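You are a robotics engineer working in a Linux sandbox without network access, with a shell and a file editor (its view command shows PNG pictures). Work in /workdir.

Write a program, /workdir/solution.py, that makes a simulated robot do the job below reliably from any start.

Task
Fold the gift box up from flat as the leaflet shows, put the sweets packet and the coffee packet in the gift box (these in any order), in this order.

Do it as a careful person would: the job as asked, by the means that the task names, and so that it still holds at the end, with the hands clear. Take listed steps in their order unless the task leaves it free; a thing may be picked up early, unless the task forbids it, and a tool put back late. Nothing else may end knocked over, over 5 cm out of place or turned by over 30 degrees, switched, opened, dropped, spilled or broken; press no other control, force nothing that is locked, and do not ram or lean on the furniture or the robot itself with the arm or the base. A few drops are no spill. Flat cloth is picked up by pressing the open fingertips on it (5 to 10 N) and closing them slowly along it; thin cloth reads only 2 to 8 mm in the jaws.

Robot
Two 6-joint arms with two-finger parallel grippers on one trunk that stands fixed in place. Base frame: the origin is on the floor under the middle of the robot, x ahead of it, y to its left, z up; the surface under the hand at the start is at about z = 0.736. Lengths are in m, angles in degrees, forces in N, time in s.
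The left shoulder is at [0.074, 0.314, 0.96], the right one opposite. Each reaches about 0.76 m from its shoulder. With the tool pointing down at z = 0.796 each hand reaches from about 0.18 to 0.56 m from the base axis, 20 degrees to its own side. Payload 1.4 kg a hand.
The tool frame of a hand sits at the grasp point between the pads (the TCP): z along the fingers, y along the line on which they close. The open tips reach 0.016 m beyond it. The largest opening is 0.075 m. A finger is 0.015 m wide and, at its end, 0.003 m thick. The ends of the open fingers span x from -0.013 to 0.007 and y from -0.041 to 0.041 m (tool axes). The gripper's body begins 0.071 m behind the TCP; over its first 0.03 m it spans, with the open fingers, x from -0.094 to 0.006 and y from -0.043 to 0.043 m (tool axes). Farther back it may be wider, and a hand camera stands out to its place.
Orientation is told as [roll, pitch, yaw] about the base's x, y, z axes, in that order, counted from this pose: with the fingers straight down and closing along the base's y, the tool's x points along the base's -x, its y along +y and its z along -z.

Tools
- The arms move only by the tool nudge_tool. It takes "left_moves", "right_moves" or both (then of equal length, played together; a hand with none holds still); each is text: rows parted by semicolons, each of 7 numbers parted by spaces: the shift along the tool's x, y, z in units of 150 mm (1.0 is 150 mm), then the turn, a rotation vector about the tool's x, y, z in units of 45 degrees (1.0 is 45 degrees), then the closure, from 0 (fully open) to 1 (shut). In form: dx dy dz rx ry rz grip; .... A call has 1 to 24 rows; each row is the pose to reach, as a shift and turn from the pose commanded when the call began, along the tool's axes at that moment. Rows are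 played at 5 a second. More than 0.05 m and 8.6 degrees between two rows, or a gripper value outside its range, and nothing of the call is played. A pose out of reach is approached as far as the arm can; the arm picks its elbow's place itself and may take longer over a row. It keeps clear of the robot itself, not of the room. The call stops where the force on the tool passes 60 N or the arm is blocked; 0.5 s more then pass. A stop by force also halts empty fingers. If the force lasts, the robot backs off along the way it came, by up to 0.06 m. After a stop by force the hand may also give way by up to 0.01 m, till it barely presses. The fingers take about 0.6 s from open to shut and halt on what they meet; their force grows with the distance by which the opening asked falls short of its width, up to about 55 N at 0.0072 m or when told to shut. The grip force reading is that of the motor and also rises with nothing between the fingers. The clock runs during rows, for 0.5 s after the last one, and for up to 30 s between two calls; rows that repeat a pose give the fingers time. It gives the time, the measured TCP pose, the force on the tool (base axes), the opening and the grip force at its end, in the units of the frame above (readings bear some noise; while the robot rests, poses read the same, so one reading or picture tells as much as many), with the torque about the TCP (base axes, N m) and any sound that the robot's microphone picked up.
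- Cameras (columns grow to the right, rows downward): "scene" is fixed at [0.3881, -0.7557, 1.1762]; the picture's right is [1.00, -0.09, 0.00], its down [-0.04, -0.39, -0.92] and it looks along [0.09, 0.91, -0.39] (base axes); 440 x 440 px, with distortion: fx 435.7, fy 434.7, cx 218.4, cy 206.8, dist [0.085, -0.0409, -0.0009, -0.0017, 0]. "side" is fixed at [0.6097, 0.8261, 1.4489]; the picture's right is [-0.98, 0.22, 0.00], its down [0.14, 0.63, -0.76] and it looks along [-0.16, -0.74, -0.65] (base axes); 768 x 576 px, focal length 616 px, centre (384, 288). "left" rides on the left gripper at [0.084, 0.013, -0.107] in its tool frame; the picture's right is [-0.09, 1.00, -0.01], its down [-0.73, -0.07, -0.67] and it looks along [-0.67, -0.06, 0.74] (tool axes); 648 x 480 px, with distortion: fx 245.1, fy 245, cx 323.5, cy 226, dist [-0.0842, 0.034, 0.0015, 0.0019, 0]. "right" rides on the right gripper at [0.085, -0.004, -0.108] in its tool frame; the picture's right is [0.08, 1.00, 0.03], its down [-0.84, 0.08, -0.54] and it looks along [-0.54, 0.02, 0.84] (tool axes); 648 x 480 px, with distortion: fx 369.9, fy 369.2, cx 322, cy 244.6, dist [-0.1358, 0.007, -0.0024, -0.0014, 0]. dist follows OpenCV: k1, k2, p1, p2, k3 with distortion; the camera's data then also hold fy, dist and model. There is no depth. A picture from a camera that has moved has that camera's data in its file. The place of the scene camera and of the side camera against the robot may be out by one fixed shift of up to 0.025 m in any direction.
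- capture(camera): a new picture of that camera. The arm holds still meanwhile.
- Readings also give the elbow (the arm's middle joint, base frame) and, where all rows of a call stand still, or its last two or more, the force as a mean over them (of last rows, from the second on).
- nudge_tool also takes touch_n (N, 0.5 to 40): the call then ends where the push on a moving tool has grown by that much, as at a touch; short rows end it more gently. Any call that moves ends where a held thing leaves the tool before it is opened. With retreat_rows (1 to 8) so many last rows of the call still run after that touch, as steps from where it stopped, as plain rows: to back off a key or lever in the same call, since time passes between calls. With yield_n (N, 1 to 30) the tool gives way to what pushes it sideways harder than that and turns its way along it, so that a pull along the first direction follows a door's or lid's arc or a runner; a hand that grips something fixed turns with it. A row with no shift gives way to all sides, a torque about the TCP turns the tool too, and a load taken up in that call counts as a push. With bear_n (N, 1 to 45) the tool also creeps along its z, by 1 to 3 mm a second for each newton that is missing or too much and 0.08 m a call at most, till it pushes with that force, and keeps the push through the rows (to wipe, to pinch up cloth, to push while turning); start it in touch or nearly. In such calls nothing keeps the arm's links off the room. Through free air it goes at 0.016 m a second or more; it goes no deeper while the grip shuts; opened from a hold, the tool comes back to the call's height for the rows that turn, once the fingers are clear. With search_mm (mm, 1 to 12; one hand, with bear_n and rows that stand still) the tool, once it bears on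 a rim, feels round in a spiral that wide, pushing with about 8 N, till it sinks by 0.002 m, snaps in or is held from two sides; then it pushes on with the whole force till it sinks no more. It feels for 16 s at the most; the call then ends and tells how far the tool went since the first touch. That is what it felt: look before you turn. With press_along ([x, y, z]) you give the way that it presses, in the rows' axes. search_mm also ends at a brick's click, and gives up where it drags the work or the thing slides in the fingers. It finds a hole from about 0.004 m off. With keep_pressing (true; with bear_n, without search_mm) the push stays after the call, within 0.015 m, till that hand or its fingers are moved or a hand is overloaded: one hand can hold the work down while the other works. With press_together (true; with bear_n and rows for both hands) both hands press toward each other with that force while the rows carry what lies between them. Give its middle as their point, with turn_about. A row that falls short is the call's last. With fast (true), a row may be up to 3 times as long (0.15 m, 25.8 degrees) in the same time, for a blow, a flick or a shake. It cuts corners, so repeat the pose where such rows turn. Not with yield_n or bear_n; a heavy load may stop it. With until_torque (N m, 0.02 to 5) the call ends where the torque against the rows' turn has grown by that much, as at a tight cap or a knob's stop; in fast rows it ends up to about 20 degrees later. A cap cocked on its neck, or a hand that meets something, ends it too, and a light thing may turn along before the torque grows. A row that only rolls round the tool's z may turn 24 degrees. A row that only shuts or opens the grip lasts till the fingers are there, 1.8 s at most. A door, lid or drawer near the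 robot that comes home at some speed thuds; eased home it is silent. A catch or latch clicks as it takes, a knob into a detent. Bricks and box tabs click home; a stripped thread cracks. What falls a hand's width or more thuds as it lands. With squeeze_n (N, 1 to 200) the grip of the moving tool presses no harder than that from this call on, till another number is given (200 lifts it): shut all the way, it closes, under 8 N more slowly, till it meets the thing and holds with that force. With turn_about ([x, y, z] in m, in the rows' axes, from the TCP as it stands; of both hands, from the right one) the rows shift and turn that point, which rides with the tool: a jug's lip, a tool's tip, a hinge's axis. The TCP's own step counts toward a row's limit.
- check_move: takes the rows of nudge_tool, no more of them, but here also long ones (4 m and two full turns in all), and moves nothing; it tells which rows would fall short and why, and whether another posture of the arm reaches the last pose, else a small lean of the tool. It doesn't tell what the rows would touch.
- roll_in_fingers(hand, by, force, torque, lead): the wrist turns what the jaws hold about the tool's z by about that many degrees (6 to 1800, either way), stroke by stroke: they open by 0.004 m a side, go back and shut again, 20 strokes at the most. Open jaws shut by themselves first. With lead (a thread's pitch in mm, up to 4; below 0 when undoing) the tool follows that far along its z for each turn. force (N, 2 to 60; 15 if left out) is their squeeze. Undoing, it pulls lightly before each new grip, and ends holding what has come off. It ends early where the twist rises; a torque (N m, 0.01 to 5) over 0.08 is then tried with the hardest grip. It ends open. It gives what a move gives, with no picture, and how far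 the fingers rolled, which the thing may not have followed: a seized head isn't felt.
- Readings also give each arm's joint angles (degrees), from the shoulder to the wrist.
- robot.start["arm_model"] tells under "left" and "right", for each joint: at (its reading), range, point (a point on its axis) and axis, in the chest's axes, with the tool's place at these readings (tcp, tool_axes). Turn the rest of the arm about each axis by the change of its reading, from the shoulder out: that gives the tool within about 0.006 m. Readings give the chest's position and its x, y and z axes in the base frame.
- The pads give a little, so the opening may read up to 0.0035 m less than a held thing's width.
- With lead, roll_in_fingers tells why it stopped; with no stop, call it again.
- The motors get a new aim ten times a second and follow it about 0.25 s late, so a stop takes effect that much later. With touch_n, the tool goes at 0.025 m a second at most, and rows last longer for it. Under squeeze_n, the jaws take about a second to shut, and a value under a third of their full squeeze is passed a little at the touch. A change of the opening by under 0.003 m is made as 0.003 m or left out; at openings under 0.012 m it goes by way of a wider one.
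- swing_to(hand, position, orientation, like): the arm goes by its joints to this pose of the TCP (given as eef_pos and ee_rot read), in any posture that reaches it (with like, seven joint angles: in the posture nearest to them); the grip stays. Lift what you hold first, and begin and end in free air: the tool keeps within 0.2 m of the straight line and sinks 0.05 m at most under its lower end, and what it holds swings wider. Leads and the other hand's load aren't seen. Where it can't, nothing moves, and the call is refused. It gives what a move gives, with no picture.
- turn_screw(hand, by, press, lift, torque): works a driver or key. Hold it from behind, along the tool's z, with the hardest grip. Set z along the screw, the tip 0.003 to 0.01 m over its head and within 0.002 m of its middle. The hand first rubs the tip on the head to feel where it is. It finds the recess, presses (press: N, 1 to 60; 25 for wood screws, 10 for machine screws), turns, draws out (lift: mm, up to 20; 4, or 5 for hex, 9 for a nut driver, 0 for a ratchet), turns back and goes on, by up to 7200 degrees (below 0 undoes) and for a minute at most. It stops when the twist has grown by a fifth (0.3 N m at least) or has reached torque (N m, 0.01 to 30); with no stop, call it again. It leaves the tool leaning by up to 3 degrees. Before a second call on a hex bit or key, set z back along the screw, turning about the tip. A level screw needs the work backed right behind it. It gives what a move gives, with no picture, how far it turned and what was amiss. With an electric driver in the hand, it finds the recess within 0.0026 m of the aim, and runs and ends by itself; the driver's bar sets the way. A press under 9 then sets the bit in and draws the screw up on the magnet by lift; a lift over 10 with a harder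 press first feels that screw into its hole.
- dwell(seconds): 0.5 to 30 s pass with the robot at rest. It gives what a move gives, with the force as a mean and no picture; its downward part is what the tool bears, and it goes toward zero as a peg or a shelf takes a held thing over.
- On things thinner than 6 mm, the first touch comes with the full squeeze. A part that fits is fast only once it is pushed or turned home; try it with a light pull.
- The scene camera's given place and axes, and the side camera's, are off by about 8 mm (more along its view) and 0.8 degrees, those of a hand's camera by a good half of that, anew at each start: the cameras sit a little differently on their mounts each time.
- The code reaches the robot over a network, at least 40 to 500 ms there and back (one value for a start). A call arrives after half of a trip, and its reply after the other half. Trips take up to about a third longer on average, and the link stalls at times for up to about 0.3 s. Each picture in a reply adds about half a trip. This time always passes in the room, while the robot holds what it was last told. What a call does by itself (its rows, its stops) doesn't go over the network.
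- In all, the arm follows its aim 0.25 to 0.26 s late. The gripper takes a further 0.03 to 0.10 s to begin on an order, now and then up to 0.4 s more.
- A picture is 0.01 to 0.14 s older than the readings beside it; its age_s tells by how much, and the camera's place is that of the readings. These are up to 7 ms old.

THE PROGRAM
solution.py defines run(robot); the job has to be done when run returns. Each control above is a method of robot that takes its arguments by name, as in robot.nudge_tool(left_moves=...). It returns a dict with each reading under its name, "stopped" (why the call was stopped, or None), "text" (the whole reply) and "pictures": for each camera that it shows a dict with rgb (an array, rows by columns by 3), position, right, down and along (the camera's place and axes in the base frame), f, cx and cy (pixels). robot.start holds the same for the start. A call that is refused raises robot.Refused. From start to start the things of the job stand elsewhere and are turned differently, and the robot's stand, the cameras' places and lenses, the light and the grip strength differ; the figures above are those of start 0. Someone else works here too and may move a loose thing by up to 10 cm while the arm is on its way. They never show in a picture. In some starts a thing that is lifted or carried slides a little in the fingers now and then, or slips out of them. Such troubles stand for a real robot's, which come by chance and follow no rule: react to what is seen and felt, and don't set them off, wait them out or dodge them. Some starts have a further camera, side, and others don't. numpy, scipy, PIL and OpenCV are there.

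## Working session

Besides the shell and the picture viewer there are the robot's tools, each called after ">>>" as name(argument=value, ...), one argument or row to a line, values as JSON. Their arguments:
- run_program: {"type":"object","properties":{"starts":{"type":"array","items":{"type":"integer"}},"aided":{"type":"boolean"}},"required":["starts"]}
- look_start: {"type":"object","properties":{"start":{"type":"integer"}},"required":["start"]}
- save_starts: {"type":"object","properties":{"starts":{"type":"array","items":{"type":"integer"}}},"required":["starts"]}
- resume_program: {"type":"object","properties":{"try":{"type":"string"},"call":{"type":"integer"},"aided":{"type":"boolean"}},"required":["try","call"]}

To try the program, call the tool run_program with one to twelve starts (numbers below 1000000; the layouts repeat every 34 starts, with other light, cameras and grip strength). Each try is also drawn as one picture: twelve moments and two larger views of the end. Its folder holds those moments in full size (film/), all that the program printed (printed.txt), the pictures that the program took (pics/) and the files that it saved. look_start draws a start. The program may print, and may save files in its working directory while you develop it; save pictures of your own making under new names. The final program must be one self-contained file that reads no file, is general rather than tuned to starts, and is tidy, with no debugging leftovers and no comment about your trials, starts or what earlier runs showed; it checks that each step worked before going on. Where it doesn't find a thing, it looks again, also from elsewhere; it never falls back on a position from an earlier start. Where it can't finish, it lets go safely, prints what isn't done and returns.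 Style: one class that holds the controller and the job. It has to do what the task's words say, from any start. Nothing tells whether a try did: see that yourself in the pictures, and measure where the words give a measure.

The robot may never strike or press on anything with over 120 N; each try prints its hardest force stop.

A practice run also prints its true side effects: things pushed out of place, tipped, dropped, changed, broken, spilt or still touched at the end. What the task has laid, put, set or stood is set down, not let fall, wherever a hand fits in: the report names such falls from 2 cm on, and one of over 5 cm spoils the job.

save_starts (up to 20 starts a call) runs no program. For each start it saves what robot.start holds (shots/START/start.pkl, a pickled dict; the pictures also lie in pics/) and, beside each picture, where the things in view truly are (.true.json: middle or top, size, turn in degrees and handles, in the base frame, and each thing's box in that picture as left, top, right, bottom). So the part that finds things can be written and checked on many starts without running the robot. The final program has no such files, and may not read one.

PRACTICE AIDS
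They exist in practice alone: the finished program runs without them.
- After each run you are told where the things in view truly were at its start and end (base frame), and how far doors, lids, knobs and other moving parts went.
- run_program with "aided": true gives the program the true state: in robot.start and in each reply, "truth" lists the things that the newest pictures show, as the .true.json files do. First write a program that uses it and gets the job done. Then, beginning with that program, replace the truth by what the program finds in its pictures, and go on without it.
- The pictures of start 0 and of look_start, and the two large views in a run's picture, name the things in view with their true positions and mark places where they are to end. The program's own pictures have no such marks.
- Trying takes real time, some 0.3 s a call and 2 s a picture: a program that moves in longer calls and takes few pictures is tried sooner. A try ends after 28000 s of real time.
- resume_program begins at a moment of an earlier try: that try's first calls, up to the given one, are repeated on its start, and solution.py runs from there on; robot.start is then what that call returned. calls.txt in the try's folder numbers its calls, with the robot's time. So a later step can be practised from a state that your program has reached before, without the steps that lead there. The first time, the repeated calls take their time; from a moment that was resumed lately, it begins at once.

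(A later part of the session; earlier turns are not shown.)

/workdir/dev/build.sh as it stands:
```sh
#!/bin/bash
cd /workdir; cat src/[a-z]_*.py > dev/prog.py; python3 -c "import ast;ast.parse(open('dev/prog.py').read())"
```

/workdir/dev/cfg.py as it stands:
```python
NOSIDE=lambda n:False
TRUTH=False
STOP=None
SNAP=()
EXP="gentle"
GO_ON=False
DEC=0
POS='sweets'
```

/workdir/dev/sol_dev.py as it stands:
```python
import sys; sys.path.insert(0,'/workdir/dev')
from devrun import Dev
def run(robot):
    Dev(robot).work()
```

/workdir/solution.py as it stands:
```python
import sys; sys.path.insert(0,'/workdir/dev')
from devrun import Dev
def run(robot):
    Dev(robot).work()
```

```bash
cd /workdir && cat src/d_setup.py src/f_job.py
```

```text
    # ---------------------------------------------------------------- looking

    def free_sides(self):
        return [side for side in SIDES if not self.holder or self.holder[0] != side]

    def lookout(self, side, x, y, turn, distance=200):
        """The way point from which a hand's camera sees a spot of the table beside the fingers."""
        spot, in_view = np.array([x, y, self.table()]), np.array([47 - 0.36 * distance, 0, distance])
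        return key(spot, self.leaning(side, turn, [spot], in_view), OPEN, point=in_view)

    def withdraw(self, goals):
        """Takes the hands up and to places in free air, and mends aims that have gone astray."""
        for side in goals:
            if carry(self.aim(side).pose, TIP)[2] < self.table() + 70:
                self.rise(side, 90)
        self.travel(goals)
        for side, goal in goals.items():
            if length(self.lag(side)) > 13:
                self.synchronise(side)
                self.move(side, goal, hold=1)

    def stand_aside(self, side):
        self.withdraw({side: self.lookout(side, 390, side * 260, across(side))})

    def take_views(self, turn=across, ahead=0, apart=110, distance=200):
        """Brings the free hands' cameras to bear on the box and takes pictures with all cameras."""
        x, y = np.clip(self.place()[:2], (340, -120), (470, 120))
        self.withdraw({side: self.lookout(side, x + ahead, y + side * apart, turn(side), distance)
                       for side in self.free_sides()})
        self.views = [self.capture(name) for name in self.fixed_cameras + self.free_sides()]

    def look(self, **viewpoint):
        """Brings the estimate of the box up to date; failing that, searches more widely from elsewhere."""
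        self.take_views(**viewpoint)
        if self.fit_box(0.68):
            return
        for ahead, enough in ((-40, 0.62), (40, 0.5)):
            self.take_views(lambda side: across(side, 10) if self.holder else facing(0, 10), ahead, 150)
            if self.fit_box(enough) if self.holder else self.fit_box(enough, 240, 88):
                return
            for crease in set(CREASES) - set(sum(self.doubts, ())):
                if self.angle(*crease) > 3:
                    self.doubt([crease], [self.angle(*crease)], range(0, 120, 4))
        raise RuntimeError("the box is not to be seen")

    def glance(self):
        """Checks, with the hands where they are, that the box still stands in its place."""
        self.views = [self.capture(name) for name in (*self.fixed_cameras, *SIDES)]
        self.fit_box(0.55)

    def fit_box(self, enough, *search, **options):
        """Fits the estimate to the newest views, and takes that back if too few rims bear it out."""
        before = self.state.copy(), self.covariance.copy(), self.doubts
        if self.locate_box(*search, **options) > enough:
            if self.holder:
                self.anchor = (self.place() - carry(self.tool(self.holder[0]), TIP))[:2]
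            return True
        self.state, self.covariance, self.doubts = before
        return False

    def calibrate(self):
        """Finds the blank, and learns from it how the cameras and the joint readings are off."""
        for side in SIDES:
            self.synchronise(side)
        self.assume("box", (420, 0, 0), (100, 100, 30))
        self.views = [self.view(name, self.robot.start["pictures"][name]) for name in self.fixed_cameras]
        for ahead, apart in ((0, 130), (-60, 200), (60, 200)):
            self.state[SLOT["box"]] = self.match_box(self.views, 260, 90)[0]
            self.take_views(lambda side: facing(0, 10), ahead, apart)
            if self.fit_box(0.55, aligning=True):
                break
        else:
            raise RuntimeError("the flat box is not to be seen")
        self.look(turn=lambda side: facing(-side * 45, 28), ahead=50, apart=70, distance=130)
        self.look(turn=lambda side: rot(-side * 30 * X) @ facing(0), ahead=-40, apart=110, distance=140)
        self.look(turn=lambda side: facing(-side * 60), apart=130, distance=110)

    def find_packet(self, name):
        """Finds a packet in the newest views, or else by looking over the table, where fewer views will do."""
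        lookouts = (None, None, 0.28), (430, 290, 0.24), (300, 250, 0.2), (520, 200, 0.17), (400, 200, 0.12)
        for x, y, enough in lookouts[not self.views:]:
            if x:
                self.withdraw({side: self.lookout(side, x, side * y, facing(0, 10)) for side in SIDES})
                self.views = [self.capture(camera) for camera in (*self.fixed_cameras, *SIDES)]
            places = [self.locate_packet(name, self.views, (440, side * 290, 0), 310) for side in SIDES]
            place, score = max(places, key=lambda found: found[1])
            if score > enough * len(self.views):
                self.packets[name] = place
                return
        raise RuntimeError(f"the {name} packet is not to be seen")

    def seen_in_box(self, name):
        """Tells whether the hands' newest views show the top of a packet inside the folded box."""
        if len(self.locked) < 2:
            return False
        top = np.array(list(product((-0.5, 0.5), (-0.5, 0.5), [1]))) * PACKETS[name] + CARD * Z
        place, score = self.match([view for view in self.views if view.name in SIDES], name, [top],
                                  self.place(), 90, 90, cell=2)
        x, y, _ = carry(inverse(self.on_table(self.place())), place)
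        self.note(f"inbox {name} {score:.2f} {x:.0f} {y:.0f}", LEFT)
        if score < 0.5 or abs(x) > WALL_CREASE - 15 or abs(y) > END_CREASE - 20:
            return False
        self.packets[name] = place
        return True

    def look_round(self):
        """Brings the box and both packets up to date."""
        self.look()
        self.packed = set(filter(self.seen_in_box, PACKETS))
        for name in PACKETS:
            if name not in self.packed:
                self.find_packet(name)

    def note_table_edge(self):
        """Where no edge shows, the table reaches almost as near to the robot as the things that lie on it."""
        corners = carry(self.on_table(self.place()), np.vstack([panel.corners for panel in PANELS.values()]))
        resting = np.vstack([corners, *self.packets.values()])
        nearest = np.min(resting[:, 0] + 0.18 * np.abs(resting[:, 1]))
        clearness, x, slope = self.locate_table_edge(230, max(250, nearest + 80))
        self.table_edge = x + 60 * abs(slope) + 3 if clearness > 0.27 else nearest + 30

    # ---------------------------------------------------------------- making room

    def drag(self, side, start, end, press=0):
        """Brings the shut fingertips down at one place and draws them to another."""
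        turn = self.leaning(side, facing(-side * 60, 15), [start, start + 55 * Z, end])
        self.withdraw({side: key(end + 80 * Z, turn, 0)})
        self.move(side, key(start + 55 * Z, turn), free=True)
        self.move(side, key(start, turn), key(start, turn, force=-press * Z), key(end, turn, force=-press * Z),
                  step=10, hold=1)
        self.note("dragged", side)
        self.move(side, key(end - self.lag(side), turn), key(end + 10 * unit(start - end) + 20 * Z, turn))

    def shift_blank(self):
        """Slides the blank toward its station by a press on its middle or, if the fingers slip, by an edge."""
        before = self.place()
        side = LEFT if before[1] > 0 else RIGHT
        self.stand_aside(-side)
        goal = self.station(side * max(60, self.sideways()))
        start, end = (carry(self.on_table(place), CARD * Z) for place in (before, goal))
        self.drag(side, start, end + 30 * unit(end - start), press=10)
        self.state[SLOT["box"][:2]] = (before + goal)[:2] / 2
        self.look()
        if length(self.place() - before) < 15:
            behind = np.copysign(1, (start - end) @ rot(before[2] * Z) @ X)
            stroke = (behind * 85, side * 195, 0), (-behind * 15, side * 185, 0)
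            self.stand_aside(-side)
            self.drag(side, *carry(self.on_table(self.place()), stroke), press=6)
            self.look()

    def station(self, y=0, reserve=70):
        """The place at which the box is worked on: within easy reach, its floor on the table."""
        return np.array([np.clip(self.table_edge + reserve, 390, 380 + reserve), y, 0])

    def sideways(self):
        """The farther out the box has to stay, the nearer it is drawn to the hand that raises a wall."""
        return 50 + 1.7 * (self.station()[0] - 390)

    def clear_of_work(self):
        """How far to the side a packet must keep from the middle to be out of the hands' way."""
        return max(315, 255 + self.sideways())

    def in_the_way(self, name):
        corners = np.array(list(product((-0.5, 0.5), repeat=3))) * PACKETS[name]
        return np.abs(carry(self.on_table(self.packets[name]), corners)[:, 1]).min() < self.clear_of_work()

    def put_aside(self, name, side):
        """Sets the held packet down out of the hands' way and within easy reach."""
        start = self.packets[name]
        spot = np.array([max(390, self.table_edge + 130), side * (self.clear_of_work() + 53), 0])
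        corner = np.array([spot[0], *start[1:]] if start[0] > spot[0] else [start[0] + 25, spot[1], start[2]])
        self.bring(name, side, [(start, 10), (corner, 10), (spot, 10)])
        self.set_down(name, side, spot, 0)
        self.look_under_hand(name, side)

    # ---------------------------------------------------------------- the packets

    @staticmethod
    def grasp_pitch(place):
        """Close to the robot's stand, the hand has to lean the other way to keep its camera clear of it."""
        return np.interp(place[0], (215, 345), (-20, 20))

    def grasp(self, side, place):
        """A way point with the jaws astride a packet, if the hand reaches one; turns the place to match."""
        bearing = np.arctan2(*(place - self.arms[side].points[0])[1::-1]) / RAD
        place[2] = (place[2] - bearing + 90) % 180 - 90 + bearing
        for pitch in self.grasp_pitch(place) + (0, -10, -20, 10):
            way_point = key(np.r_[place[:2], self.table() + 9], facing(place[2], pitch), OPEN)
            if self.reaches(side, way_point, raised(way_point, 80)):
                return way_point
        return None

    def pull_nearer(self, name, side):
        """Hooks the shut fingers behind a packet and draws it toward the shoulder."""
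        place = self.packets[name]
        way = (self.arms[side].points[0] - place) * (1, 1, 0)
        depth = np.abs(rot(-place[2] * Z) @ unit(way)) @ PACKETS[name] / 2
        behind = np.r_[place[:2], self.table() + 14] - unit(way) * (depth + 18)
        self.drag(side, behind, behind + unit(way) * (length(way) - 420))
        self.views = []
        self.find_packet(name)

    def look_under_hand(self, name, side):
        """Finds a packet anew with the camera of the hand over it; tells how far it was from its place."""
        self.state[SLOT["play", side]] = 0
        before = self.packets[name]
        self.packets[name], score = self.locate_packet(name, [self.capture(side)], before, 40)
        if score < 0.35:
            self.views = []
            self.find_packet(name)
            return np.inf
        return length((self.packets[name] - before)[:2])

    def close_gently(self, name, side):
        """Shuts the jaws on a packet until they hold it firmly enough, or it begins to give.

        Even a small order moves them by a whole stride, which can crush a light carton. So they
        feel their way: they open again after each such stride, and end a millimetre narrower each time.
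        """
        narrowest, touch = 1.12 * PACKETS[name][1], 0
        for _ in range(200):
            gap = self.width(side) - narrowest
            change = round(2 * JAW_STRIDE - 1 - gap) if gap < 1.5 else -1.1 if gap < 3.5 else -JAW_STRIDE
            opening = self.width(side) + change
            if all(self.creep_jaws(side, opening) > 2 for _ in range(2)):
                touch = max(touch, self.width(side))
                if self.squeeze(side) > self.firmness[name] or self.width(side) < touch - 1.2:
                    return
            self.note("stride", side)
            narrowest = min(narrowest, self.width(side) - self.squeeze(side) / JAW_STIFFNESS)
            if narrowest < 0.8 * PACKETS[name][1]:
                break
        raise RuntimeError(f"the {name} packet is not in the jaws")

    def pick_up(self, name):
        """Takes hold of a packet, and tells with which hand."""
        for _ in range(6):
            side = LEFT if self.packets[name][1] > 0 else RIGHT
            grasp = self.grasp(side, self.packets[name])
            self.stand_aside(-side)
            if not grasp:
                self.pull_nearer(name, side)
                continue
            self.withdraw({side: self.lookout(side, 400, self.packets[name][1], facing(0, 10))})
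            self.travel({side: raised(grasp, 65)})
            if self.look_under_hand(name, side) < 15 and self.grasp(side, self.packets[name]):
                break
        else:
            raise RuntimeError(f"the {name} packet cannot be reached")
        grasp = self.grasp(side, self.packets[name])
        self.travel({side: raised(grasp, 55)})
        self.move(side, raised(grasp, 36), free=True)
        self.move(side, raised(grasp, 10), step=8, hold=1)
        self.note('lowered', side)
        if self.lag(side)[2] < -7:
            raise RuntimeError(f"a finger came down on the {name} packet")
        self.move(side, grasp, step=8)
        self.close_gently(name, side)
        self.note("gripped", side)
        self.carried = inverse(self.on_table(self.packets[name])) @ grasp.pose
        return side

    def bring(self, name, side, stops, **options):
        """Carries the held packet through places, each at its height over the table."""
        self.move(side, *(self.aim(side, pose=pose(height * Z) @ self.on_table(place) @ self.carried)
                          for place, height in stops), **options)
        self.packets[name] = np.array(stops[-1][0], float)
        self.note("brought", side)
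        if self.squeeze(side) < 0.8:
            self.firmness[name] = min(self.firmness[name] + 1, 6.5)
            raise RuntimeError(f"the {name} packet has slipped out")

    def set_down(self, name, side, place, height):
        self.bring(name, side, [(place, height - 4)], step=5, hold=1)
        self.note("set down", side)
        self.carried = None
        self.grip(side, min(OPEN, self.width(side) + 16))
        self.rise(side, 75)
        self.grip(side, OPEN)

    def pack(self, name):
        """Lays a packet across the free half of the box, or aside if the hand leans too far to fit in."""
        side = half = self.pick_up(name)
        if self.grasp_pitch(self.packets[name]) < 10:
            self.put_aside(name, side)
            return
        for other in self.packed:
            half = -np.sign(carry(inverse(self.on_table(self.place())), self.packets[other])[1])

        def along_box(y):
            return np.r_[carry(self.on_table(self.place()), y * Y)[:2], self.place()[2]]

        self.glance()
        beside = along_box(side * 190)
        self.bring(name, side, [(np.r_[beside[0], self.packets[name][1:]], 10), (beside, 10), (beside, 78)])
        self.bring(name, side, [(along_box(half * 45), 78)], free=True)
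        self.glance()
        self.bring(name, side, [(along_box(half * 45), 78), (along_box(half * 45), 12)], step=12)
        self.set_down(name, side, along_box(half * 45), CARD)
        self.look_round()

    # ---------------------------------------------------------------- the job

    def let_go(self):
        """Opens both hands and takes them up and apart, whatever they were doing; a holding hand goes last."""
        order = sorted(SIDES, key=lambda side: side not in self.free_sides())
        self.holder = self.carried = None
        for side in order * 2:
            tool = self.tool(side)
            tip, turn = carry(tool, TIP), tool[:3, :3]
            opening, missing = min(OPEN, self.width(side) + 24), self.table() + 95 - tip[2]
            above = tip + missing * Z
            if missing > 15:
                try:
                    self.move(side, key(tip, turn), *[key(tip, turn, opening)] * 4, key(above, turn),
                              key(above + 50 * side * Y * (side * tip[1] < 250), turn), step=15, squeeze_n=200)
                except RuntimeError as trouble:
                    print(f"While letting go: {trouble}")
        for side in SIDES:
            self.synchronise(side)
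        for crease in filter(lambda name: name[0] in ("wall", "ear") and self.angle(*name) > 20, PANELS):
            self.doubt([crease], [self.angle(*crease)], range(0, 130, 3))

    def achieve(self, goal, done, action, tries=4):
        """Repeats an action until its goal is seen to be reached."""
        for _ in range(tries):
            if done():
                return
            try:
                action()
            except RuntimeError as trouble:
                print(f"Setback with {goal}: {trouble}")
                self.let_go()
                self.look_round()
        if not done():
            raise RuntimeError(f"{goal} did not succeed")

    def prepare(self):
        self.calibrate()
        self.look_round()
        self.note_table_edge()

    def make_room(self):
        for name in PACKETS:
            self.achieve(f"putting the {name} aside", lambda: not self.in_the_way(name),
                         lambda: self.put_aside(name, self.pick_up(name)))
        self.look()

    def raise_walls(self):
        self.achieve("raising the long walls", lambda: all(map(self.stands, WALLS)), self.raise_wall, 30)
        self.achieve("creasing the near wall", lambda: self.angle("wall", NEAR) > 80, lambda: self.push_wall_over(NEAR))

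    def fold_ears(self, *sides):
        for wall, side in ((FAR, LEFT), (NEAR, LEFT), (NEAR, RIGHT), (FAR, RIGHT)):
            if side in (sides or SIDES):
                self.achieve(f"folding the {WALL_NAME[wall]} {SIDE_NAME[side]} ear",
                             lambda: self.angle("ear", wall, side) > 72, lambda: self.fold_ear(wall, side))

    def fold_ends(self):
        for side in (RIGHT, LEFT):
            self.clicks = 0
            self.achieve(f"locking the {SIDE_NAME[side]} end", lambda: side in self.locked, lambda: self.lock_end(side))
        self.release()

    def pack_packets(self):
        self.achieve("packing the packets", lambda: len(self.packed) == len(PACKETS),
                     lambda: self.pack(next(name for name in PACKETS if name not in self.packed)), 10)

    def work(self):
        steps = [self.prepare, self.make_room, self.raise_walls, self.fold_ears, self.fold_ends, self.pack_packets]
        try:
            while steps:
                steps[0]()
                steps.pop(0)
            print("The box is folded and both packets are in it.")
        except RuntimeError as trouble:
            self.let_go()
            print(f"Stopped: {trouble}. Not done: " + ", ".join(step.__name__.replace("_", " ") for step in steps))


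def run(robot):
    GiftBoxPacker(robot).work()
```

```bash
cd /workdir && cat dev/exp.py | sed -n 1,200p | grep -n "gentle" -A40 | head -80; grep -n "LIFT\|STRIDES\|!!\|gripped\|brought" runs/121_start152/log.txt | cut -c1-260 | head -60
```

```text
72:def gentle(s):
73-    s.prepare()
74-    for name in PACKETS:
75-        for i in range(3):
76-            try:
77-                s.firmness[name]=(2.2,3.8,3.8)[i]
78-                side=s.pick_up(name); H=SIDE_NAME[side]; p=s.packets[name].copy(); z0=s.th[name+' packet']['centre'][2]; o=f"{s.th[name+' packet']['size'][1]*1e3-s.width(side):.1f}@{s.squeeze(side)}"
79-                s.bring(name,side,[(p,10),(p+(0,side*60,0),10),(p+(0,side*60,0),78),(p,78)]); s.robot.capture(camera=H); t=s.th[name+' packet']
80-                s.log('LIFT',name,o,f"z{(t['centre'][2]-z0)*1e3:.0f} t{t['tilt']} g{s.squeeze(side)}")
81-                s.bring(name,side,[(p,12)],step=12)
82-                if i<2: s.set_down(name,side,p,0); s.look_under_hand(name,side)
83-                else: s.bring(name,side,[(p,-2)],step=5); s.let_go()
84-            except RuntimeError as e: s.log('LIFT',name,e); s.let_go(); s.look_round()
85-
86-def asks(s):
87-    side=LEFT; real=s.robot._r; seen=[]
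88-    class P:
89-        Refused=real.Refused
90-        def nudge_tool(_,**k): seen.append(k); return real.nudge_tool(**k)
91-    s.robot._r=P()
92-    def raw(a,n,fmt="0 0 0 0 0 0 %.5f"):
93-        s.reading=s.robot.nudge_tool(left_moves=';'.join([fmt%(1-a/75)]*n),squeeze_n=1); s.arms[side].opening=a
94-    ways={'move':lambda a:s.move(side,s.aim(side,opening=a),hold=2,squeeze_n=1),'raw3':lambda a:raw(a,3),'raw1':lambda a:raw(a,1)}
95-    for n,f in ways.items():
96-        for seq in (-3,-1.1),(-2.6,-1.1),(-2.2,-1.6),(-3,-1.6):
97-            o=[]
98-            for rep in range(4):
99-                f(s.width(side)+round(70-s.width(side))); d=[]
100-                for c in seq: w=s.width(side); f(w+c); d.append(f'{w-s.width(side):.1f}')
101-                o.append('/'.join(d))
102-            s.log('ASK',n,seq,*o)
103-        s.log('ASK',seen[-1])
12:STRIDES 14 58.0 55.2 60.2 57.1 54.0@0.7 59.1 56.0 W [0.05, 0.054]
13:  1[gripped] 80s m[0,0,0] W[0,0] |l [154,373,10] lag[-4,-2,-1] F[-2,-1,4] w53 g7.1
14:  2[brought] 83s m[0,0,0] W[0,0] |l [153,372,85] lag[-3,0,2] F[7,1,-2] w53 g6.8
15:LIFT sweets 0.8@7.1 z73 t1 g6.8
16:  3[brought] 86s m[0,0,0] W[0,0] |l [149,375,19] lag[2,-1,2] F[2,1,3] w53 g6.0
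17:  4[brought] 88s m[0,0,0] W[0,0] |l [152,373,10] lag[-2,-1,-5] F[0,0,6] w53 g6.5
22:STRIDES 11 58.0 54.9 59.9 57.1 54.3@2.5 59.4 56.3 W [0.05, 0.054]
23:  7[gripped] 133s m[0,0,0] W[0,0] |l [152,375,10] lag[-2,3,-1] F[1,0,4] w54 g6.8
24:  8[brought] 136s m[0,0,0] W[0,0] |l [156,377,86] lag[-6,-1,1] F[6,1,-1] w56 g0.1
25:LIFT sweets the sweets packet has slipped out
31:STRIDES 20 54.0 59.1 55.2 59.1 55.2 59.1 56.0 W [0.05, 0.054]
32:  10[gripped] 202s m[0,0,0] W[0,0] |l [165,439,9] lag[-2,-2,0] F[-2,-1,3] w54 g6.5
33:  11[brought] 205s m[0,0,0] W[0,0] |l [160,438,82] lag[3,1,5] F[8,2,-2] w53 g6.0
34:LIFT sweets 0.5@6.5 z72 t1 g6.0
35:  12[brought] 208s m[0,0,0] W[0,0] |l [159,439,20] lag[4,0,1] F[0,-1,1] w53 g5.9
36:  13[brought] 210s m[0,0,0] W[0,0] |l [161,438,8] lag[1,0,-1] F[0,1,4] w54 g6.7
40:STRIDES 53 49.8@1.2 54.9 50.7 54.9 50.7 54.9 51.8 W [0.05, 0.054]
41:  15[gripped] 334s m[0,0,0] W[0,0] |r [-54,-376,11] lag[-1,4,-2] F[-3,2,3] w50 g3.9
42:  16[brought] 337s m[0,0,0] W[0,0] |r [-53,-368,80] lag[0,-3,7] F[10,-5,-1] w50 g3.7
43:LIFT coffee 0.4@3.9 z67 t1 g3.7
44:  17[brought] 340s m[0,0,0] W[0,0] |r [-54,-370,21] lag[0,-1,0] F[1,0,3] w50 g3.7
45:  18[brought] 342s m[0,0,0] W[0,0] |r [-53,-372,10] lag[-2,0,-5] F[-1,1,3] w50 g4.0
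50:STRIDES 53 56.0 52.1 56.0 52.9 50.1 55.2 52.1 W [0.05, 0.054]
51:  21[gripped] 458s m[0,0,0] W[0,0] |r [-54,-374,9] lag[-3,0,0] F[-1,1,2] w49 g5.9
52:  22[brought] 462s m[0,0,0] W[0,0] |r [-56,-369,78] lag[0,-4,9] F[11,-5,-2] w49 g6.5
53:LIFT coffee 0.7@5.9 z67 t2 g6.5
54:  23[brought] 465s m[0,0,0] W[0,0] |r [-56,-371,21] lag[0,-2,0] F[2,0,1] w49 g6.0
55:  24[brought] 467s m[0,0,0] W[0,0] |r [-58,-374,9] lag[0,1,-4] F[0,0,4] w49 g5.7
60:STRIDES 31 55.7 51.8 55.7 52.9 50.1 55.2 52.1 W [0.05, 0.054]
61:  27[gripped] 543s m[0,0,0] W[0,0] |r [-58,-376,8] lag[-1,2,1] F[-2,2,4] w49 g5.7
62:  28[brought] 546s m[0,0,0] W[0,0] |r [-56,-369,77] lag[-1,-5,10] F[9,-6,0] w49 g5.7
63:LIFT coffee 0.7@5.7 z68 t2 g5.7
64:  29[brought] 549s m[0,0,0] W[0,0] |r [-58,-374,20] lag[0,1,1] F[0,0,2] w49 g5.1
65:  30[brought] 550s m[0,0,0] W[0,0] |r [-55,-373,8] lag[-3,-2,-1] F[1,-1,2] w49 g6.1
```

```bash
cd /workdir && cat src/c_sight.py src/e_fold.py
```

```text
    # ---------------------------------------------------------------- the estimate

    def table(self):
        return self.state[SLOT["table"]][0]

    def angle(self, *crease):
        return self.state[SLOT[crease]][0]

    def place(self):
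        """The x, y and yaw of the box."""
        return self.state[SLOT["box"]]

    def on_table(self, place):
        return pose((place[0], place[1], self.table()), rot(place[2] * Z))

    def assume(self, name, value, spread):
        """Replaces what is known of a quantity."""
        slot = SLOT[name]
        self.state[slot] = value
        self.covariance[slot] = self.covariance[:, slot] = 0
        self.covariance[slot, slot] = np.square(spread)

    def doubt(self, creases, likely, possible):
        """Notes that some creases have been worked on: the next look tries all their possible angles."""
        if not self.is_locked(creases[0]):
            self.doubts[tuple(creases)] = possible
            for crease, angle in zip(creases, likely):
                self.assume(crease, angle, 30)

    def is_locked(self, crease):
        """The tabs of an end hold its own creases, and those of the long walls."""
        return bool(self.locked) if crease[0] == "wall" else crease[-1] in self.locked

    def note_locked(self, side):
        self.locked.add(side)
        self.doubts = {creases: angles for creases, angles in self.doubts.items() if not self.is_locked(creases[0])}
        for crease in filter(self.is_locked, CREASES):
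            self.assume(crease, {"top": 83, "inner": 96}.get(crease[0], 89), 1)

    def panel_frames(self):
        """The frame of each panel, and the twists by which the estimated quantities move it."""
        box = self.on_table(self.place())
        twists = np.zeros((len(self.state), 6))
        twists[SLOT["box"]] = slide_twists(X), slide_twists(Y), turn_twists(box[:3, 3], Z)
        twists[SLOT["table"]] = slide_twists(Z)
        found = {"floor": (box, twists)}
        for name, panel in list(PANELS.items())[1:]:
            frame, twists = found[panel.parent][0], found[panel.parent][1].copy()
            twists[SLOT[name]] = turn_twists(carry(frame, panel.point), frame[:3, :3] @ panel.axis)
            found[name] = frame @ hinged(panel.point, panel.axis * self.angle(*name)), twists
        return [np.array(part) for part in zip(*found.values())]

    def camera(self, view):
        """The true frame of a view's camera, and the twists by which the estimated quantities move it."""
        frame, twists = view.frame, np.zeros((len(self.state), 6))
        if view.name in SIDES:
            joints = view.joints + self.offsets(view.name) + self.state[SLOT["play", view.name]]
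            tool, joint_twists = self.forward(view.name, joints)
            frame = tool @ self.arms[view.name].camera
            twists[SLOT["offsets", view.name]] = twists[SLOT["play", view.name]] = joint_twists
        shift, turn = self.state[SLOT["mount", view.name]].reshape(2, 3)
        frame = frame @ pose(shift, rot(turn))
        axes = frame[:3, :3].T
        twists[SLOT["mount", view.name]] = *slide_twists(axes), *turn_twists(frame[:3, 3], axes)
        return frame, twists

    def update(self, prior, findings, reach):
        """One robust least-squares step from the prior state; gives the covariance that goes with it."""
        slopes, errors, spreads = (np.concatenate([getattr(finding, name) for finding in findings])
                                   for name in ("slopes", "errors", "spreads"))
        weighted = slopes.T / (spreads ** 2 * (1 + (errors / (reach / 4 + spreads / 4)) ** 2))
        known = np.linalg.inv(self.covariance)
        covariance = np.linalg.inv(known + weighted @ slopes)
        self.state += covariance @ (weighted @ errors - known @ (self.state - prior))
        return (covariance + covariance.T) / 2

    # ---------------------------------------------------------------- pictures

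    def capture(self, name):
        camera = SIDE_NAME.get(name, name)
        return self.view(name, self.listen(self.robot.capture(camera=camera))["pictures"][camera])

    def view(self, name, picture):
        """The lens and place of a picture, and maps of its colours relative to the grey of the table."""
        view = SimpleNamespace(
            name=name, tips=None, distortion=picture.get("dist", np.zeros(5)),
            focal=np.array([picture["f"], picture.get("fy", picture["f"])]),
            centre=np.array([picture["cx"], picture["cy"]]),
            frame=pose_from_axes(picture["position"], [picture[axis] for axis in ("right", "down", "along")]))
        if name in SIDES:
            tool = view.frame @ inverse(self.arms[name].camera)
            view.joints = self.backward(name, tool, self.read_joints(name), 0)[0]
        rgb = cv2.GaussianBlur(np.float32(picture["rgb"]), (0, 0), 0.7)
        if name not in SIDES:
            self.black_out_arms(view, rgb)
        grid = np.array([list(product(range(300, 600, 10), range(-450, 450, 10), [self.table()]))])
        greys = sample(rgb, project(view, self.camera(view)[0], grid))[0]
        greys = greys[(greys[:, 0] < 1.35 * greys[:, 1]) & (greys[:, 1] > 45)]
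        if len(greys) > 60:
            self.whites[name] = np.median(greys[greys[:, 1] > 0.6 * np.percentile(greys[:, 1], 80)], axis=0)
        red, green, blue = np.moveaxis(rgb / self.whites.get(name, 150), -1, 0)
        view.light = np.maximum(red, green)
        view.chroma = red - green
        view.tones = np.log(green + 0.15), 4.5 * np.log((red + 0.15) / (blue + 0.15))
        redness = view.chroma / (red + green + 0.12)
        blueness = (blue - green) / (blue + green + 0.12)
        lit = view.light > 0.3

        def evidence(mask):
            return np.float32(np.where(mask, 1, -1 * lit))

        def patches(mask):
            return cv2.morphologyEx(np.uint8(mask), cv2.MORPH_CLOSE, disc(2))

        pink = (redness < 0.36) & (blueness > -0.2 * redness) & (blueness < 1.4 * redness) & (red > 0.4)
        view.colours = {"box": evidence(redness > 0.29),
                        "sweets": sum(evidence(patches(pink & (redness > least))) for least in (0.033, 0.06)) / 2,
                        "coffee": evidence(patches((redness < -0.055) & (blueness < 0.04)))}
        around = disc(4 if name in SIDES else 2)
        closed = cv2.morphologyEx(redness, cv2.MORPH_CLOSE, around)
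        brighter = cv2.morphologyEx(green, cv2.MORPH_TOPHAT, around) / (green + 0.05)
        view.cuts = np.minimum((closed - redness) / (np.abs(closed) + 0.05), brighter) * (closed > 0.29)
        if name in SIDES and self.table_edge is None:
            view.tips = self.find_fingertips(view)
        return view

    def black_out_arms(self, view, rgb):
        """Darkens the arms' links in a fixed camera's picture, so that they do not pass for table."""
        camera = self.camera(view)[0]
        for side in SIDES:
            tool, (_, shoulder, elbow, wrist, *_), axes = self.skeleton(side, self.read_joints(side))
            forearm = elbow + FOREARM_OFFSET * np.cross(unit(wrist - elbow), axes[2])
            links = np.linspace((shoulder, forearm, wrist), (elbow, wrist, carry(tool, -80 * Z)), 12)
            for point in np.vstack(links[1:-1]):
                radius = 42 * view.focal[0] / max(100, carry(inverse(camera), point)[2])
                cv2.circle(rgb, np.int32(project(view, camera, point)).tolist(), int(radius), 0, -1)

    def find_fingertips(self, view):
        """The pixels of the two dark, open fingertips in a hand's picture."""
        mount = self.arms[view.name].camera
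        size = int(view.focal[0] * 0.14)
        tips = []
        for left, top in np.int32(project(view, mount, TIP_CORNERS) - size):
            window = view.light[max(top, 0):top + 3 * size, max(left, 0):left + 2 * size]
            if window.shape != (3 * size, 2 * size):
                return None
            dark, bright = np.percentile(window[2 * size:], 15), np.percentile(window[:size // 2], 30)
            mask = cv2.morphologyEx(np.uint8(window < (dark + bright) / 2), cv2.MORPH_OPEN, np.ones((3, 3)))
            count, labels, stats, _ = cv2.connectedComponentsWithStats(mask)
            if count < 2 or bright < dark + 0.25:
                return None
            rows, columns = np.nonzero(labels == 1 + stats[1:, cv2.CC_STAT_AREA].argmax())
            if rows.min() < 3:
                return None
            tips.append((left + columns[rows <= rows.min() + 2].mean(), top + rows.min() - 0.5))
        return np.array(tips)

    @staticmethod
    def point_finding(view, camera, points, pixels, twists, spread):
        """How far some points lie from the pixels at which they were seen."""
        shown = project(view, camera, points)
        slopes = np.stack([project(view, camera, points + axis) - shown for axis in (X, Y, Z)], -1).reshape(-1, 3)
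        good = (length(slopes) > 0) & (length(slopes) < 100) & (pixels.ravel() > -1000)
        return SimpleNamespace(slopes=(wrenches(np.repeat(points, 2, axis=0), unit(slopes)) @ twists.T)[good],
                               errors=(pixels - shown).ravel()[good] / length(slopes[good]),
                               spreads=np.full(good.sum(), spread))

    def fingertip_finding(self, view):
        camera, twists = self.camera(view)
        slot = SLOT["mount", view.name]
        shift, turn = self.state[slot].reshape(2, 3)
        tool = camera @ inverse(self.arms[view.name].camera @ pose(shift, rot(turn)))
        twists[np.setdiff1d(range(len(twists)), slot)] = 0
        return self.point_finding(view, camera, carry(tool, TIP_CORNERS), view.tips, -twists, 1.5)

    def edge_finding(self, view, reach, skipped=()):
        """How far the visible rims of the box lie from the picture's edges.

        Against the table a rim shows as a step out of the red, against other card as the light line
        of its cut edge.
        """
        frames, twists = self.panel_frames()
        camera, camera_twists = self.camera(view)
        eye = camera[:3, 3]
        turns = frames[RIM.panel, :3, :3]
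        points = np.einsum("nij,nj->ni", turns, RIM.place) + frames[RIM.panel, :3, 3]
        along, normal, sight = np.einsum("nij,nj->ni", turns, RIM.along), turns[:, :, 2], unit(eye - points)
        front = np.sign(np.sum(normal * sight, axis=1, keepdims=True))
        outward = unit(np.cross(along, sight)) * front
        distance = length(eye - points)
        beside = points + outward * np.maximum(4.5, 3 * distance / view.focal[0])[:, None]
        backed = np.isfinite(self.first_hit(frames, eye, beside))
        cut_shows = RIM.cut & (np.sum(np.cross(along, normal) * sight, axis=1) > 0.3)
        trusted = np.array([not set(panel.creases) & set(skipped) for panel in PANELS.values()])
        used = (self.first_hit(frames, eye, points) > distance - 2.5) & (cut_shows | ~backed) & trusted[RIM.panel]
        points = points + CARD / 2 * normal * front * ~backed[:, None]

        pixels = project(view, camera, points)
        direction = project(view, camera, points + outward) - pixels
        scale = np.clip(length(direction), 0.1, 5)
        span = int(min(2 * reach * scale.max(), 90)) + 3
        steps = np.arange(-span, span + 1) / 2

        def profile(image, shift=0):
            return sample(image, pixels[:, None] + unit(direction)[:, None] * (steps + shift)[:, None])

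        colour = view.colours["box"]
        fall = (profile(view.chroma, -1) - profile(view.chroma, 1)) / (np.abs(profile(view.chroma, -3)) + 0.05)
        fall *= (profile(colour, -3) > 0.5) & (profile(colour, 3) < -0.5)
        share = np.abs(steps) / np.maximum(reach * scale, 1.5)[:, None]
        response = np.where(backed[:, None], profile(view.cuts), fall / 2) * (share <= 1) * (1 - 0.3 * share)
        found = used & (response.max(axis=1) > 0.1)
        in_sight = (np.abs(profile(colour, -3) * profile(colour, 3)) > 0.2)[:, span]
        missed = used & ~found & in_sight
        slopes = np.einsum("nk,nsk->ns", wrenches(points, outward)[found], twists[RIM.panel[found]] - camera_twists)
        return SimpleNamespace(slopes=slopes, errors=(steps[response.argmax(axis=1)] / scale)[found],
                               spreads=3 * np.hypot(0.6 / scale[found], 0.7),
                               found=found.sum(), missed=np.where(backed, 0.3, 1)[missed].sum())

    @staticmethod
    def first_hit(frames, eye, points):
        """How far rays from an eye toward some points go until they meet a panel."""
        nearest, rays = np.full(len(points), np.inf), unit(points - eye)
        for frame, panel in zip(frames, PANELS.values()):
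            start, ways = carry(inverse(frame), eye), rays @ frame[:3, :3]
            distance = (CARD / 2 - start[2]) / (ways[:, 2] + 1e-12)
            inward = np.cross(Z, np.roll(panel.corners, -1, axis=0) - panel.corners)
            inside = ((start + ways * distance[:, None]) @ inward.T >= np.sum(panel.corners * inward, axis=1)).all(1)
            nearest = np.where(inside & (distance > 0), np.minimum(nearest, distance), nearest)
        return nearest

    def match(self, views, colour, solids, guess, span, turn_span, cell=4):
        """The place near a guess at which a thing best covers its colour, and how well (1 for each view)."""
        extent = length(np.vstack(solids)).max()
        size, shifts = int((extent + 120) / cell), int(span / cell)
        steps = np.arange(-size - shifts, size + shifts + 1) * cell
        grid = np.concatenate(np.meshgrid(guess[0] + steps, guess[1] + steps, self.table()), axis=-1)
        cameras = [self.camera(view)[0] for view in views]
        maps = [sample(view.colours[colour], project(view, camera, grid)) for view, camera in zip(views, cameras)]
        best, best_score = guess, -np.inf
        for yaw in guess[2] + np.linspace(-turn_span, turn_span, 2 * int(turn_span * RAD * extent / cell / 3.5) + 3):
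            scores = 0
            for camera, evidence in zip(cameras, maps):
                eye, stencil = camera[:3, 3], np.zeros((2 * size + 1,) * 2, np.float32)
                for solid in solids:
                    rays = carry(self.on_table((*guess[:2], yaw)), solid) - eye
                    shadow = eye + rays * (self.table() - eye[2]) / np.minimum(rays[:, 2:], -20)
                    corners = np.int32(((shadow[:, :2] - guess[:2]) / cell + size) * 16)
                    cv2.fillConvexPoly(stencil, cv2.convexHull(corners), 1, shift=4)
                stencil = 2 * stencil - cv2.dilate(stencil, disc(extent / 7 / cell))
                scores = scores + cv2.matchTemplate(evidence, stencil / np.abs(stencil).sum(), cv2.TM_CCORR)
            _, score, _, cells = cv2.minMaxLoc(scores)
            if score > best_score:
                best, best_score = np.r_[guess[:2] + (np.array(cells) - shifts) * cell, yaw], score
        return best, best_score

    def match_box(self, views, span, turn_span):
        frames = self.panel_frames()[0]
        solids = [carry(inverse(frames[0]) @ frame, panel.corners) for frame, panel in zip(frames, PANELS.values())]
< truncated lines 260-404 >
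...ALL_HEIGHT * sin(angle) - 2)
        around = self.astride(side, wall, angle, depth, (12, 15), lowest=1)
        self.travel({side: raised(around, 70)})
        self.doubt([("wall", wall)], [60], range(0, 110, 3))
        self.move(side, raised(around, 9), step=12, free=True)
        self.move(side, around, self.astride(side, wall, angle, depth, (-4, 28), lowest=1), step=5, hold=2)
        self.note("down", side)
        self.state[SLOT["box"]] -= 3 * wall * rot(self.place()[2] * Z) @ X
        self.move(side, self.astride(side, wall, angle, depth, lowest=1), hold=4, squeeze_n=30)
        self.note("sq", side)
        angles = np.arange(angle, 82, 0.25)
        rows = np.cumsum(np.maximum(-np.gradient(self.wall_span(angles, depth)) / 2, 0.25 / 4))
        self.move(side, *(self.astride(side, wall, passed, depth)
                          for passed in np.interp(np.arange(1, rows[-1] + 1), rows, angles)), hold=2)
        self.note("up", side)
        self.move(side, *(self.astride(side, wall, passed, depth, press=5) for passed in np.linspace(82, 114, 7)),
                  hold=14, squeeze_n=60)
        self.note("114", side)
        if not 1 < self.width(side) < 8:
            self.slips[side] += 1
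            raise RuntimeError("the wall has slipped out of the jaws")
        self.move(side, *(self.astride(side, wall, passed, depth) for passed in np.linspace(110, 88, 5)))
        for_other_wall = self.station(side * self.sideways(), 105 if wall == FAR else 70)
        self.draw_box(side, wall, self.station() if self.stands(-wall) else for_other_wall, depth)
        self.note("drawn", side)
        self.grip(side, 40)
        self.look()

    def draw_box(self, side, wall, goal, depth=26):
        """Draws the box to a place by the wall in the jaws; it is turned near the robot."""
        start = self.place()
        turning = abs(sin(start[2]))
        midway = goal[0] - 30 * turning, goal[1] + (side * 100 - goal[1]) * turning, start[2]
        path = []
        for place in np.linspace(midway, goal, 2 + int(abs(start[2]) / 8)):
            self.state[SLOT["box"]] = place
            path.append(self.astride(side, wall, 88, depth))
        self.move(side, *path, step=15)

    def stands(self, wall):
        return self.angle("wall", wall) > 42

    def turn_frame_round(self):
        """The blank is the same from both ends, so its frame may be taken either way round."""
        self.state[SLOT["box"][2]] -= np.copysign(180, self.place()[2])
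        for wall, angle in [(wall, self.angle("wall", -wall)) for wall in WALLS]:
            self.assume(("wall", wall), angle, 1)

    def strain(self, side, wall):
        """How awkward it is for a hand to raise a wall where the blank lies now."""
        ends = [self.prying(side, wall, roll) for roll in (-6, 32)]
        ends += [self.astride(side, wall, angle, 14) for angle in (15, 118)]
        if self.stands(wall) or not self.reaches(side, *ends):
            return np.inf
        spot = ends[0].pose[:2, 3]
        stretch = abs(length(spot - self.arms[side].points[0, :2]) - 380)
        too_near = max(0, max(290, self.table_edge + 10 + 0.18 * abs(spot[1])) - spot[0])
        begun = self.angle("wall", wall) > 6
        return stretch + 4 * too_near + 1.5 * abs(self.place()[2]) + 45 * self.slips[side] - 200 * begun

    def raise_wall(self):
        """Takes the handiest of the long walls a step further."""
        options = []
        for turned in (True, False):
            self.turn_frame_round()
            options += [(self.strain(side, wall), turned, side, wall) for side, wall in product(SIDES, WALLS)]
        strain, turned, side, wall = min(options)
        if np.isinf(strain) or self.place()[0] < min(self.table_edge + 40, self.station()[0] - 25):
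            self.shift_blank()
            return
        if turned:
            self.turn_frame_round()
        self.note(f"{WALL_NAME[wall]} {strain:.0f} {turned}", side)
        self.stand_aside(-side)
        if self.angle("wall", wall) < np.interp(sum(self.slips.values()), (1, 2, 16), (11, 18, 11)):
            self.break_crease(side, wall)
        else:
            self.wedge_up(side, wall)

    def hold(self, side, wall, y=0):
        """Has one hand hold the box down at its station by a wall, which it keeps upright."""
        if self.holder != (side, wall):
            self.release()
            angle = self.angle("wall", wall)
            around = self.astride(side, wall, angle, slack=(14, 18))
            self.travel({side: raised(around, 55)})
            self.doubt([("wall", wall)], [88], range(30, 120, 3))
            self.move(side, around, free=True)
            self.move(side, self.astride(side, wall, angle), hold=4, squeeze_n=50)
            self.move(side, *(self.astride(side, wall, passed) for passed in np.linspace(angle, 88, 8)))
            self.note("pinched", side)
            self.holder = side, wall
        elif length(self.place() - self.station(y)) < 15 and self.width(side) > 1:
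            return
        if not 1 < self.width(side) < 8:
            raise RuntimeError("the wall is not in the jaws")
        self.draw_box(side, wall, self.station(y))
        self.move(side, self.astride(side, wall, 88, press=8), hold=1)
        self.look()

    def follow_holder(self):
        """The held box has moved as far as the hand that holds it."""
        self.state[SLOT["box"][:2]] = self.anchor + carry(self.tool(self.holder[0]), TIP)[:2]

    def push(self, side, *way_points, **options):
        """Works on the held box, while the holding arm braces itself."""
        braced = self.aim(-side, force=-way_points[-1].force * (0.8, 0.8, 0) - 10 * Z)
        self.move_both({side: way_points, -side: [self.aim(-side)] * (len(way_points) - 1) + [braced]}, **options)
        self.follow_holder()

    def release(self):
        if self.holder:
            self.hold(*self.holder)
            (side, wall), self.holder = self.holder, None
            self.doubt([("wall", wall)], [80], range(30, 120, 3))
            self.move(side, self.aim(side, opening=38, force=0 * Z), hold=2)
            self.look()

    def push_wall_over(self, wall):
        """Folds a wall far inward, so that it springs back no farther than upright."""
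        self.hold(RIGHT, -wall)

        def behind(angle, push=0, clear=0):
            x, z = (WALL_HEIGHT * cos(angle) + 7, 44) if angle < 90 else (47 * cos(angle), 47 * sin(angle))
            force = push * np.array([-wall * sin(angle), 0, cos(angle)])
            return self.at((wall * (WALL_CREASE + x + clear), 50, CARD + z), across(LEFT), 0, force)

        start = self.angle("wall", wall)
        self.travel({LEFT: raised(behind(start, clear=12), 50)})
        self.doubt([("wall", wall)], [86], range(30, 120, 3))
        for side in SIDES:
            self.doubt([("ear", wall, side)], [-10], range(-51, 6, 3))
        self.move(LEFT, behind(start, clear=12), free=True)
        self.push(LEFT, behind(start), behind(95, 3), step=6)
        for push in np.linspace(4, 18, 12):
            x, _, z = carry(inverse(self.on_table(self.place())) @ self.tool(LEFT), TIP)
            reached = np.arctan2(z - CARD, wall * x - WALL_CREASE) / RAD
            self.note(f"at{reached:.0f} f{push:.0f}", LEFT)
            if reached > (145 if start < 72 else 149):
                break
            self.push(LEFT, behind(max(reached + 8, 100), push), step=5, force_step=2)
        self.push(LEFT, self.aim(LEFT), hold=15)
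        self.note("over", LEFT)
        self.push(LEFT, *(behind(angle, 1) for angle in np.linspace(140, 80, 6)), behind(80, clear=8))
        self.look()

    # ---------------------------------------------------------------- the ears and the ends

    def fold_ear(self, wall, side):
        """Pushes an ear far round, so that it springs back to stand across the box's end."""
        self.hold(-side, wall)
        lean = rot(wall * (90 - max(75, self.angle("wall", wall))) * Y)

        def behind(angle):
            offset = lean @ rot(side * wall * angle * Z) @ (wall * (5 + 8 * abs(sin(angle))), side * 40, 38)
            return self.at((wall * WALL_CREASE, side * EAR_CREASE, CARD / 2) + offset, across(side, 22), 0)

        start = self.angle("ear", wall, side) - 25
        self.travel({side: raised(behind(start), 50)})
        self.doubt([("ear", wall, side)], [88], range(-51, 130, 3))
        self.move(side, behind(start), free=True)
        self.move(side, *(behind(angle) for angle in np.linspace(start, 155, 18)), hold=18)
        self.note("ear", side)
        self.move(side, *(behind(angle) for angle in range(145, 55, -15)))
        self.look()

    def at_end(self, side, out, height, lean, opening=0, force=(0, 0), finger=1):
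        """A way point for the outer (1) or inner (-1) fingertip, the hand leaning out over the end."""
        return self.at((3 * max(0, lean - 45) - 8, side * out, height), rot(-side * lean * X) @ facing(0), opening,
                       (0, side * force[0], force[1]), fingertip(side * finger, opening))

    def doubt_end(self, side):
        shapes = (0, 0), (20, 25), (20, 55), (18, 82), (55, 10), (55, 35), (50, 60), (90, 5)
        self.doubt([(part, side) for part in ("outer", "top", "inner")], (90, 75, 103),
                   [(outer, *shape) for outer in range(0, 71, 5) for shape in shapes] + [(85, 75, 103), (90, 75, 103)])

    def raise_end(self, side, bent):
        """Tips the box to get a finger under its end flap, and pushes the outer wall upright.

        A straight flap is first swung up by its end, until it stays raised enough to reach the outer wall.
        """
        held, under = self.aim(-side), 160 if bent else 215
        self.travel({side: self.at_end(side, 280, 90, 55)})
        self.move_both({-side: [raised(held, 35)], side: [self.at_end(side, 255, 12, 55)]}, free=True)
        self.follow_holder()
        self.move(side, self.at_end(side, under, 6, 55), step=12)
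        self.move_both({-side: [held], side: [self.at_end(side, under - 10, 28, 55)]}, step=8)
        self.note("lift", side)
        if not bent:
            self.push(side, *(self.at_end(side, *spot, 55) for spot in ((185, 60), (152, 82), (128, 88))),
                      step=10, hold=10)
            self.note("swung", side)
            self.push(side, *(self.at_end(side, *spot, 55) for spot in ((165, 72), (195, 40), (160, 17))), step=12)
            self.note("back", side)
        self.push(side, self.at_end(side, 146, 29, 55), self.at_end(side, 130, 41, 55),
                  self.at_end(side, END_CREASE, 44, 55, force=(-3, 0)), step=8, hold=15)
        self.note("upright", side)

    def rolling(self, side, bend):
        """A way point with one finger on the inner wall, bent over so far, and one backing the outer wall."""
        out = END_CREASE - END_TOP * sin(bend / 2) - 41 * sin(bend) + CARD * cos(bend)
        height = CARD / 2 + END_HEIGHT + END_TOP * cos(bend / 2) + 41 * cos(bend) + CARD * sin(bend)
        lean = np.interp(bend, (0, 90, 130), (45, 25, 0))
        return self.at_end(side, out, height, lean, (117 - out) / cos(lean),
                           (-2.5 * cos(bend), -2.5 * sin(bend)), finger=-1)

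    def roll_end_over(self, side):
        """Stands the outer wall up and rolls the inner wall over the ears, also if it was bent before."""
        lying = self.angle("outer", side) < 25
        bent = self.angle("top", side) + self.angle("inner", side) > 60
        if lying:
            self.fold_ears(side)
        self.hold(-side, FAR, -side * 50)
        self.doubt_end(side)
        if bent and not lying:
            self.travel({side: self.at_end(side, 185, 100, 45, 60)})
            self.move(side, self.at_end(side, 180, 22, 45, 60), free=True)
            ahead = self.at_end(side, 140, 28, 45, 60), self.at_end(side, 112, 40, 40, 60, (-2, 0))
        else:
            self.raise_end(side, bent)
            ahead = self.at_end(side, 118, 60, 50), self.at_end(side, 120, 97, 45)
        if not (bent and lying):
            self.push(side, *ahead, step=10)
            self.push(side, *(self.rolling(side, bend) for bend in np.arange(90 * bent, 136, 3.75)), hold=4)
            self.note("rolled", side)
            self.push(side, self.at_end(side, 114, 14, 0, 36, (0, -3)), step=4, hold=6)
            self.note("deep", side)
            self.seat_tabs(side)
        self.look()

    def seat_tabs(self, side):
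        """Shuts the jaws slowly while they stroke down the double wall, so that its tabs catch in their slots."""
        def astride(height, opening, push=0):
            return self.at_end(side, 107 + opening / 2, height, 0, opening, (0, -push))

        self.move(side, *(self.at_end(side, 114, 12, 0, opening, (0, -2)) for opening in np.linspace(33, 13.2, 7)),
                  hold=2)
        self.note("narrow", side)
        for delay in (2, 3, 1, 2):
            if self.clicks:
                break
            self.move(side, astride(26, 13.2, -4), step=8, hold=2)
            self.note("top", side)
            stroke = enumerate(np.linspace((24, -2), (10, 3), 5))
            self.move(side, *(astride(height, 13.2 if row < delay else 9.3, push) for row, (height, push) in stroke),
                      hold=3, squeeze_n=16)
            self.note("stroke", side)
            self.move(side, astride(14, 9.3), astride(14, 13.2), hold=2, squeeze_n=200)
        self.move(side, astride(14, 26), hold=2)

    def press_end_home(self, side):
        """Presses on a rolled end's top, the fingertips staggered across its inner edge, until the tabs click."""
        tops = [self.at((0, side * (END_CREASE - inset), END_HEIGHT + 4), facing(side * 35), 11) for inset in (8, 12)]
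        self.withdraw({side: raised(tops[0], 25)})
        landed = False
        for top, press in zip(tops, (19, 15)):
            self.move(side, raised(top, 8), free=True)
            self.move(side, top, changed(top, force=-press * Z), force_step=2.5, hold=8)
            self.note("press", side)
            landed |= self.lag(side)[2] < 20
            self.move(side, top, raised(top, 8), force_step=6)
        if landed and self.clicks:
            self.note_locked(side)
        else:
            self.doubt_end(side)
        self.look()

    def stays_rolled(self, side):
        return self.clicks or self.angle("outer", side) > 75

    def lock_end(self, side):
        self.achieve(f"rolling the {SIDE_NAME[side]} end over", lambda: self.stays_rolled(side),
                     lambda: self.roll_end_over(side), 6)
        self.hold(-side, FAR, -side * 50)
        self.press_end_home(side)
        if self.stays_rolled(side) and not self.clicks:
            self.withdraw({side: self.at_end(side, 122, 85, 0, 35)})
            self.doubt_end(side)
            self.move(side, self.at_end(side, 120, 20, 0, 35), step=8)
            self.seat_tabs(side)
            self.look()
```

```bash
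cd /workdir && sed -i 's/s.firmness\[name\]=(2.2,3.8,3.8)\[i\]/s.firmness[name]=(3.8,4.8,6.5)[i]/' dev/exp.py && dev/build.sh; cp dev/sol_dev.py solution.py; cat dev/cfg.py
```

```text
NOSIDE=lambda n:False
TRUTH=False
STOP=None
SNAP=()
EXP="gentle"
GO_ON=False
DEC=0
POS='sweets'
```

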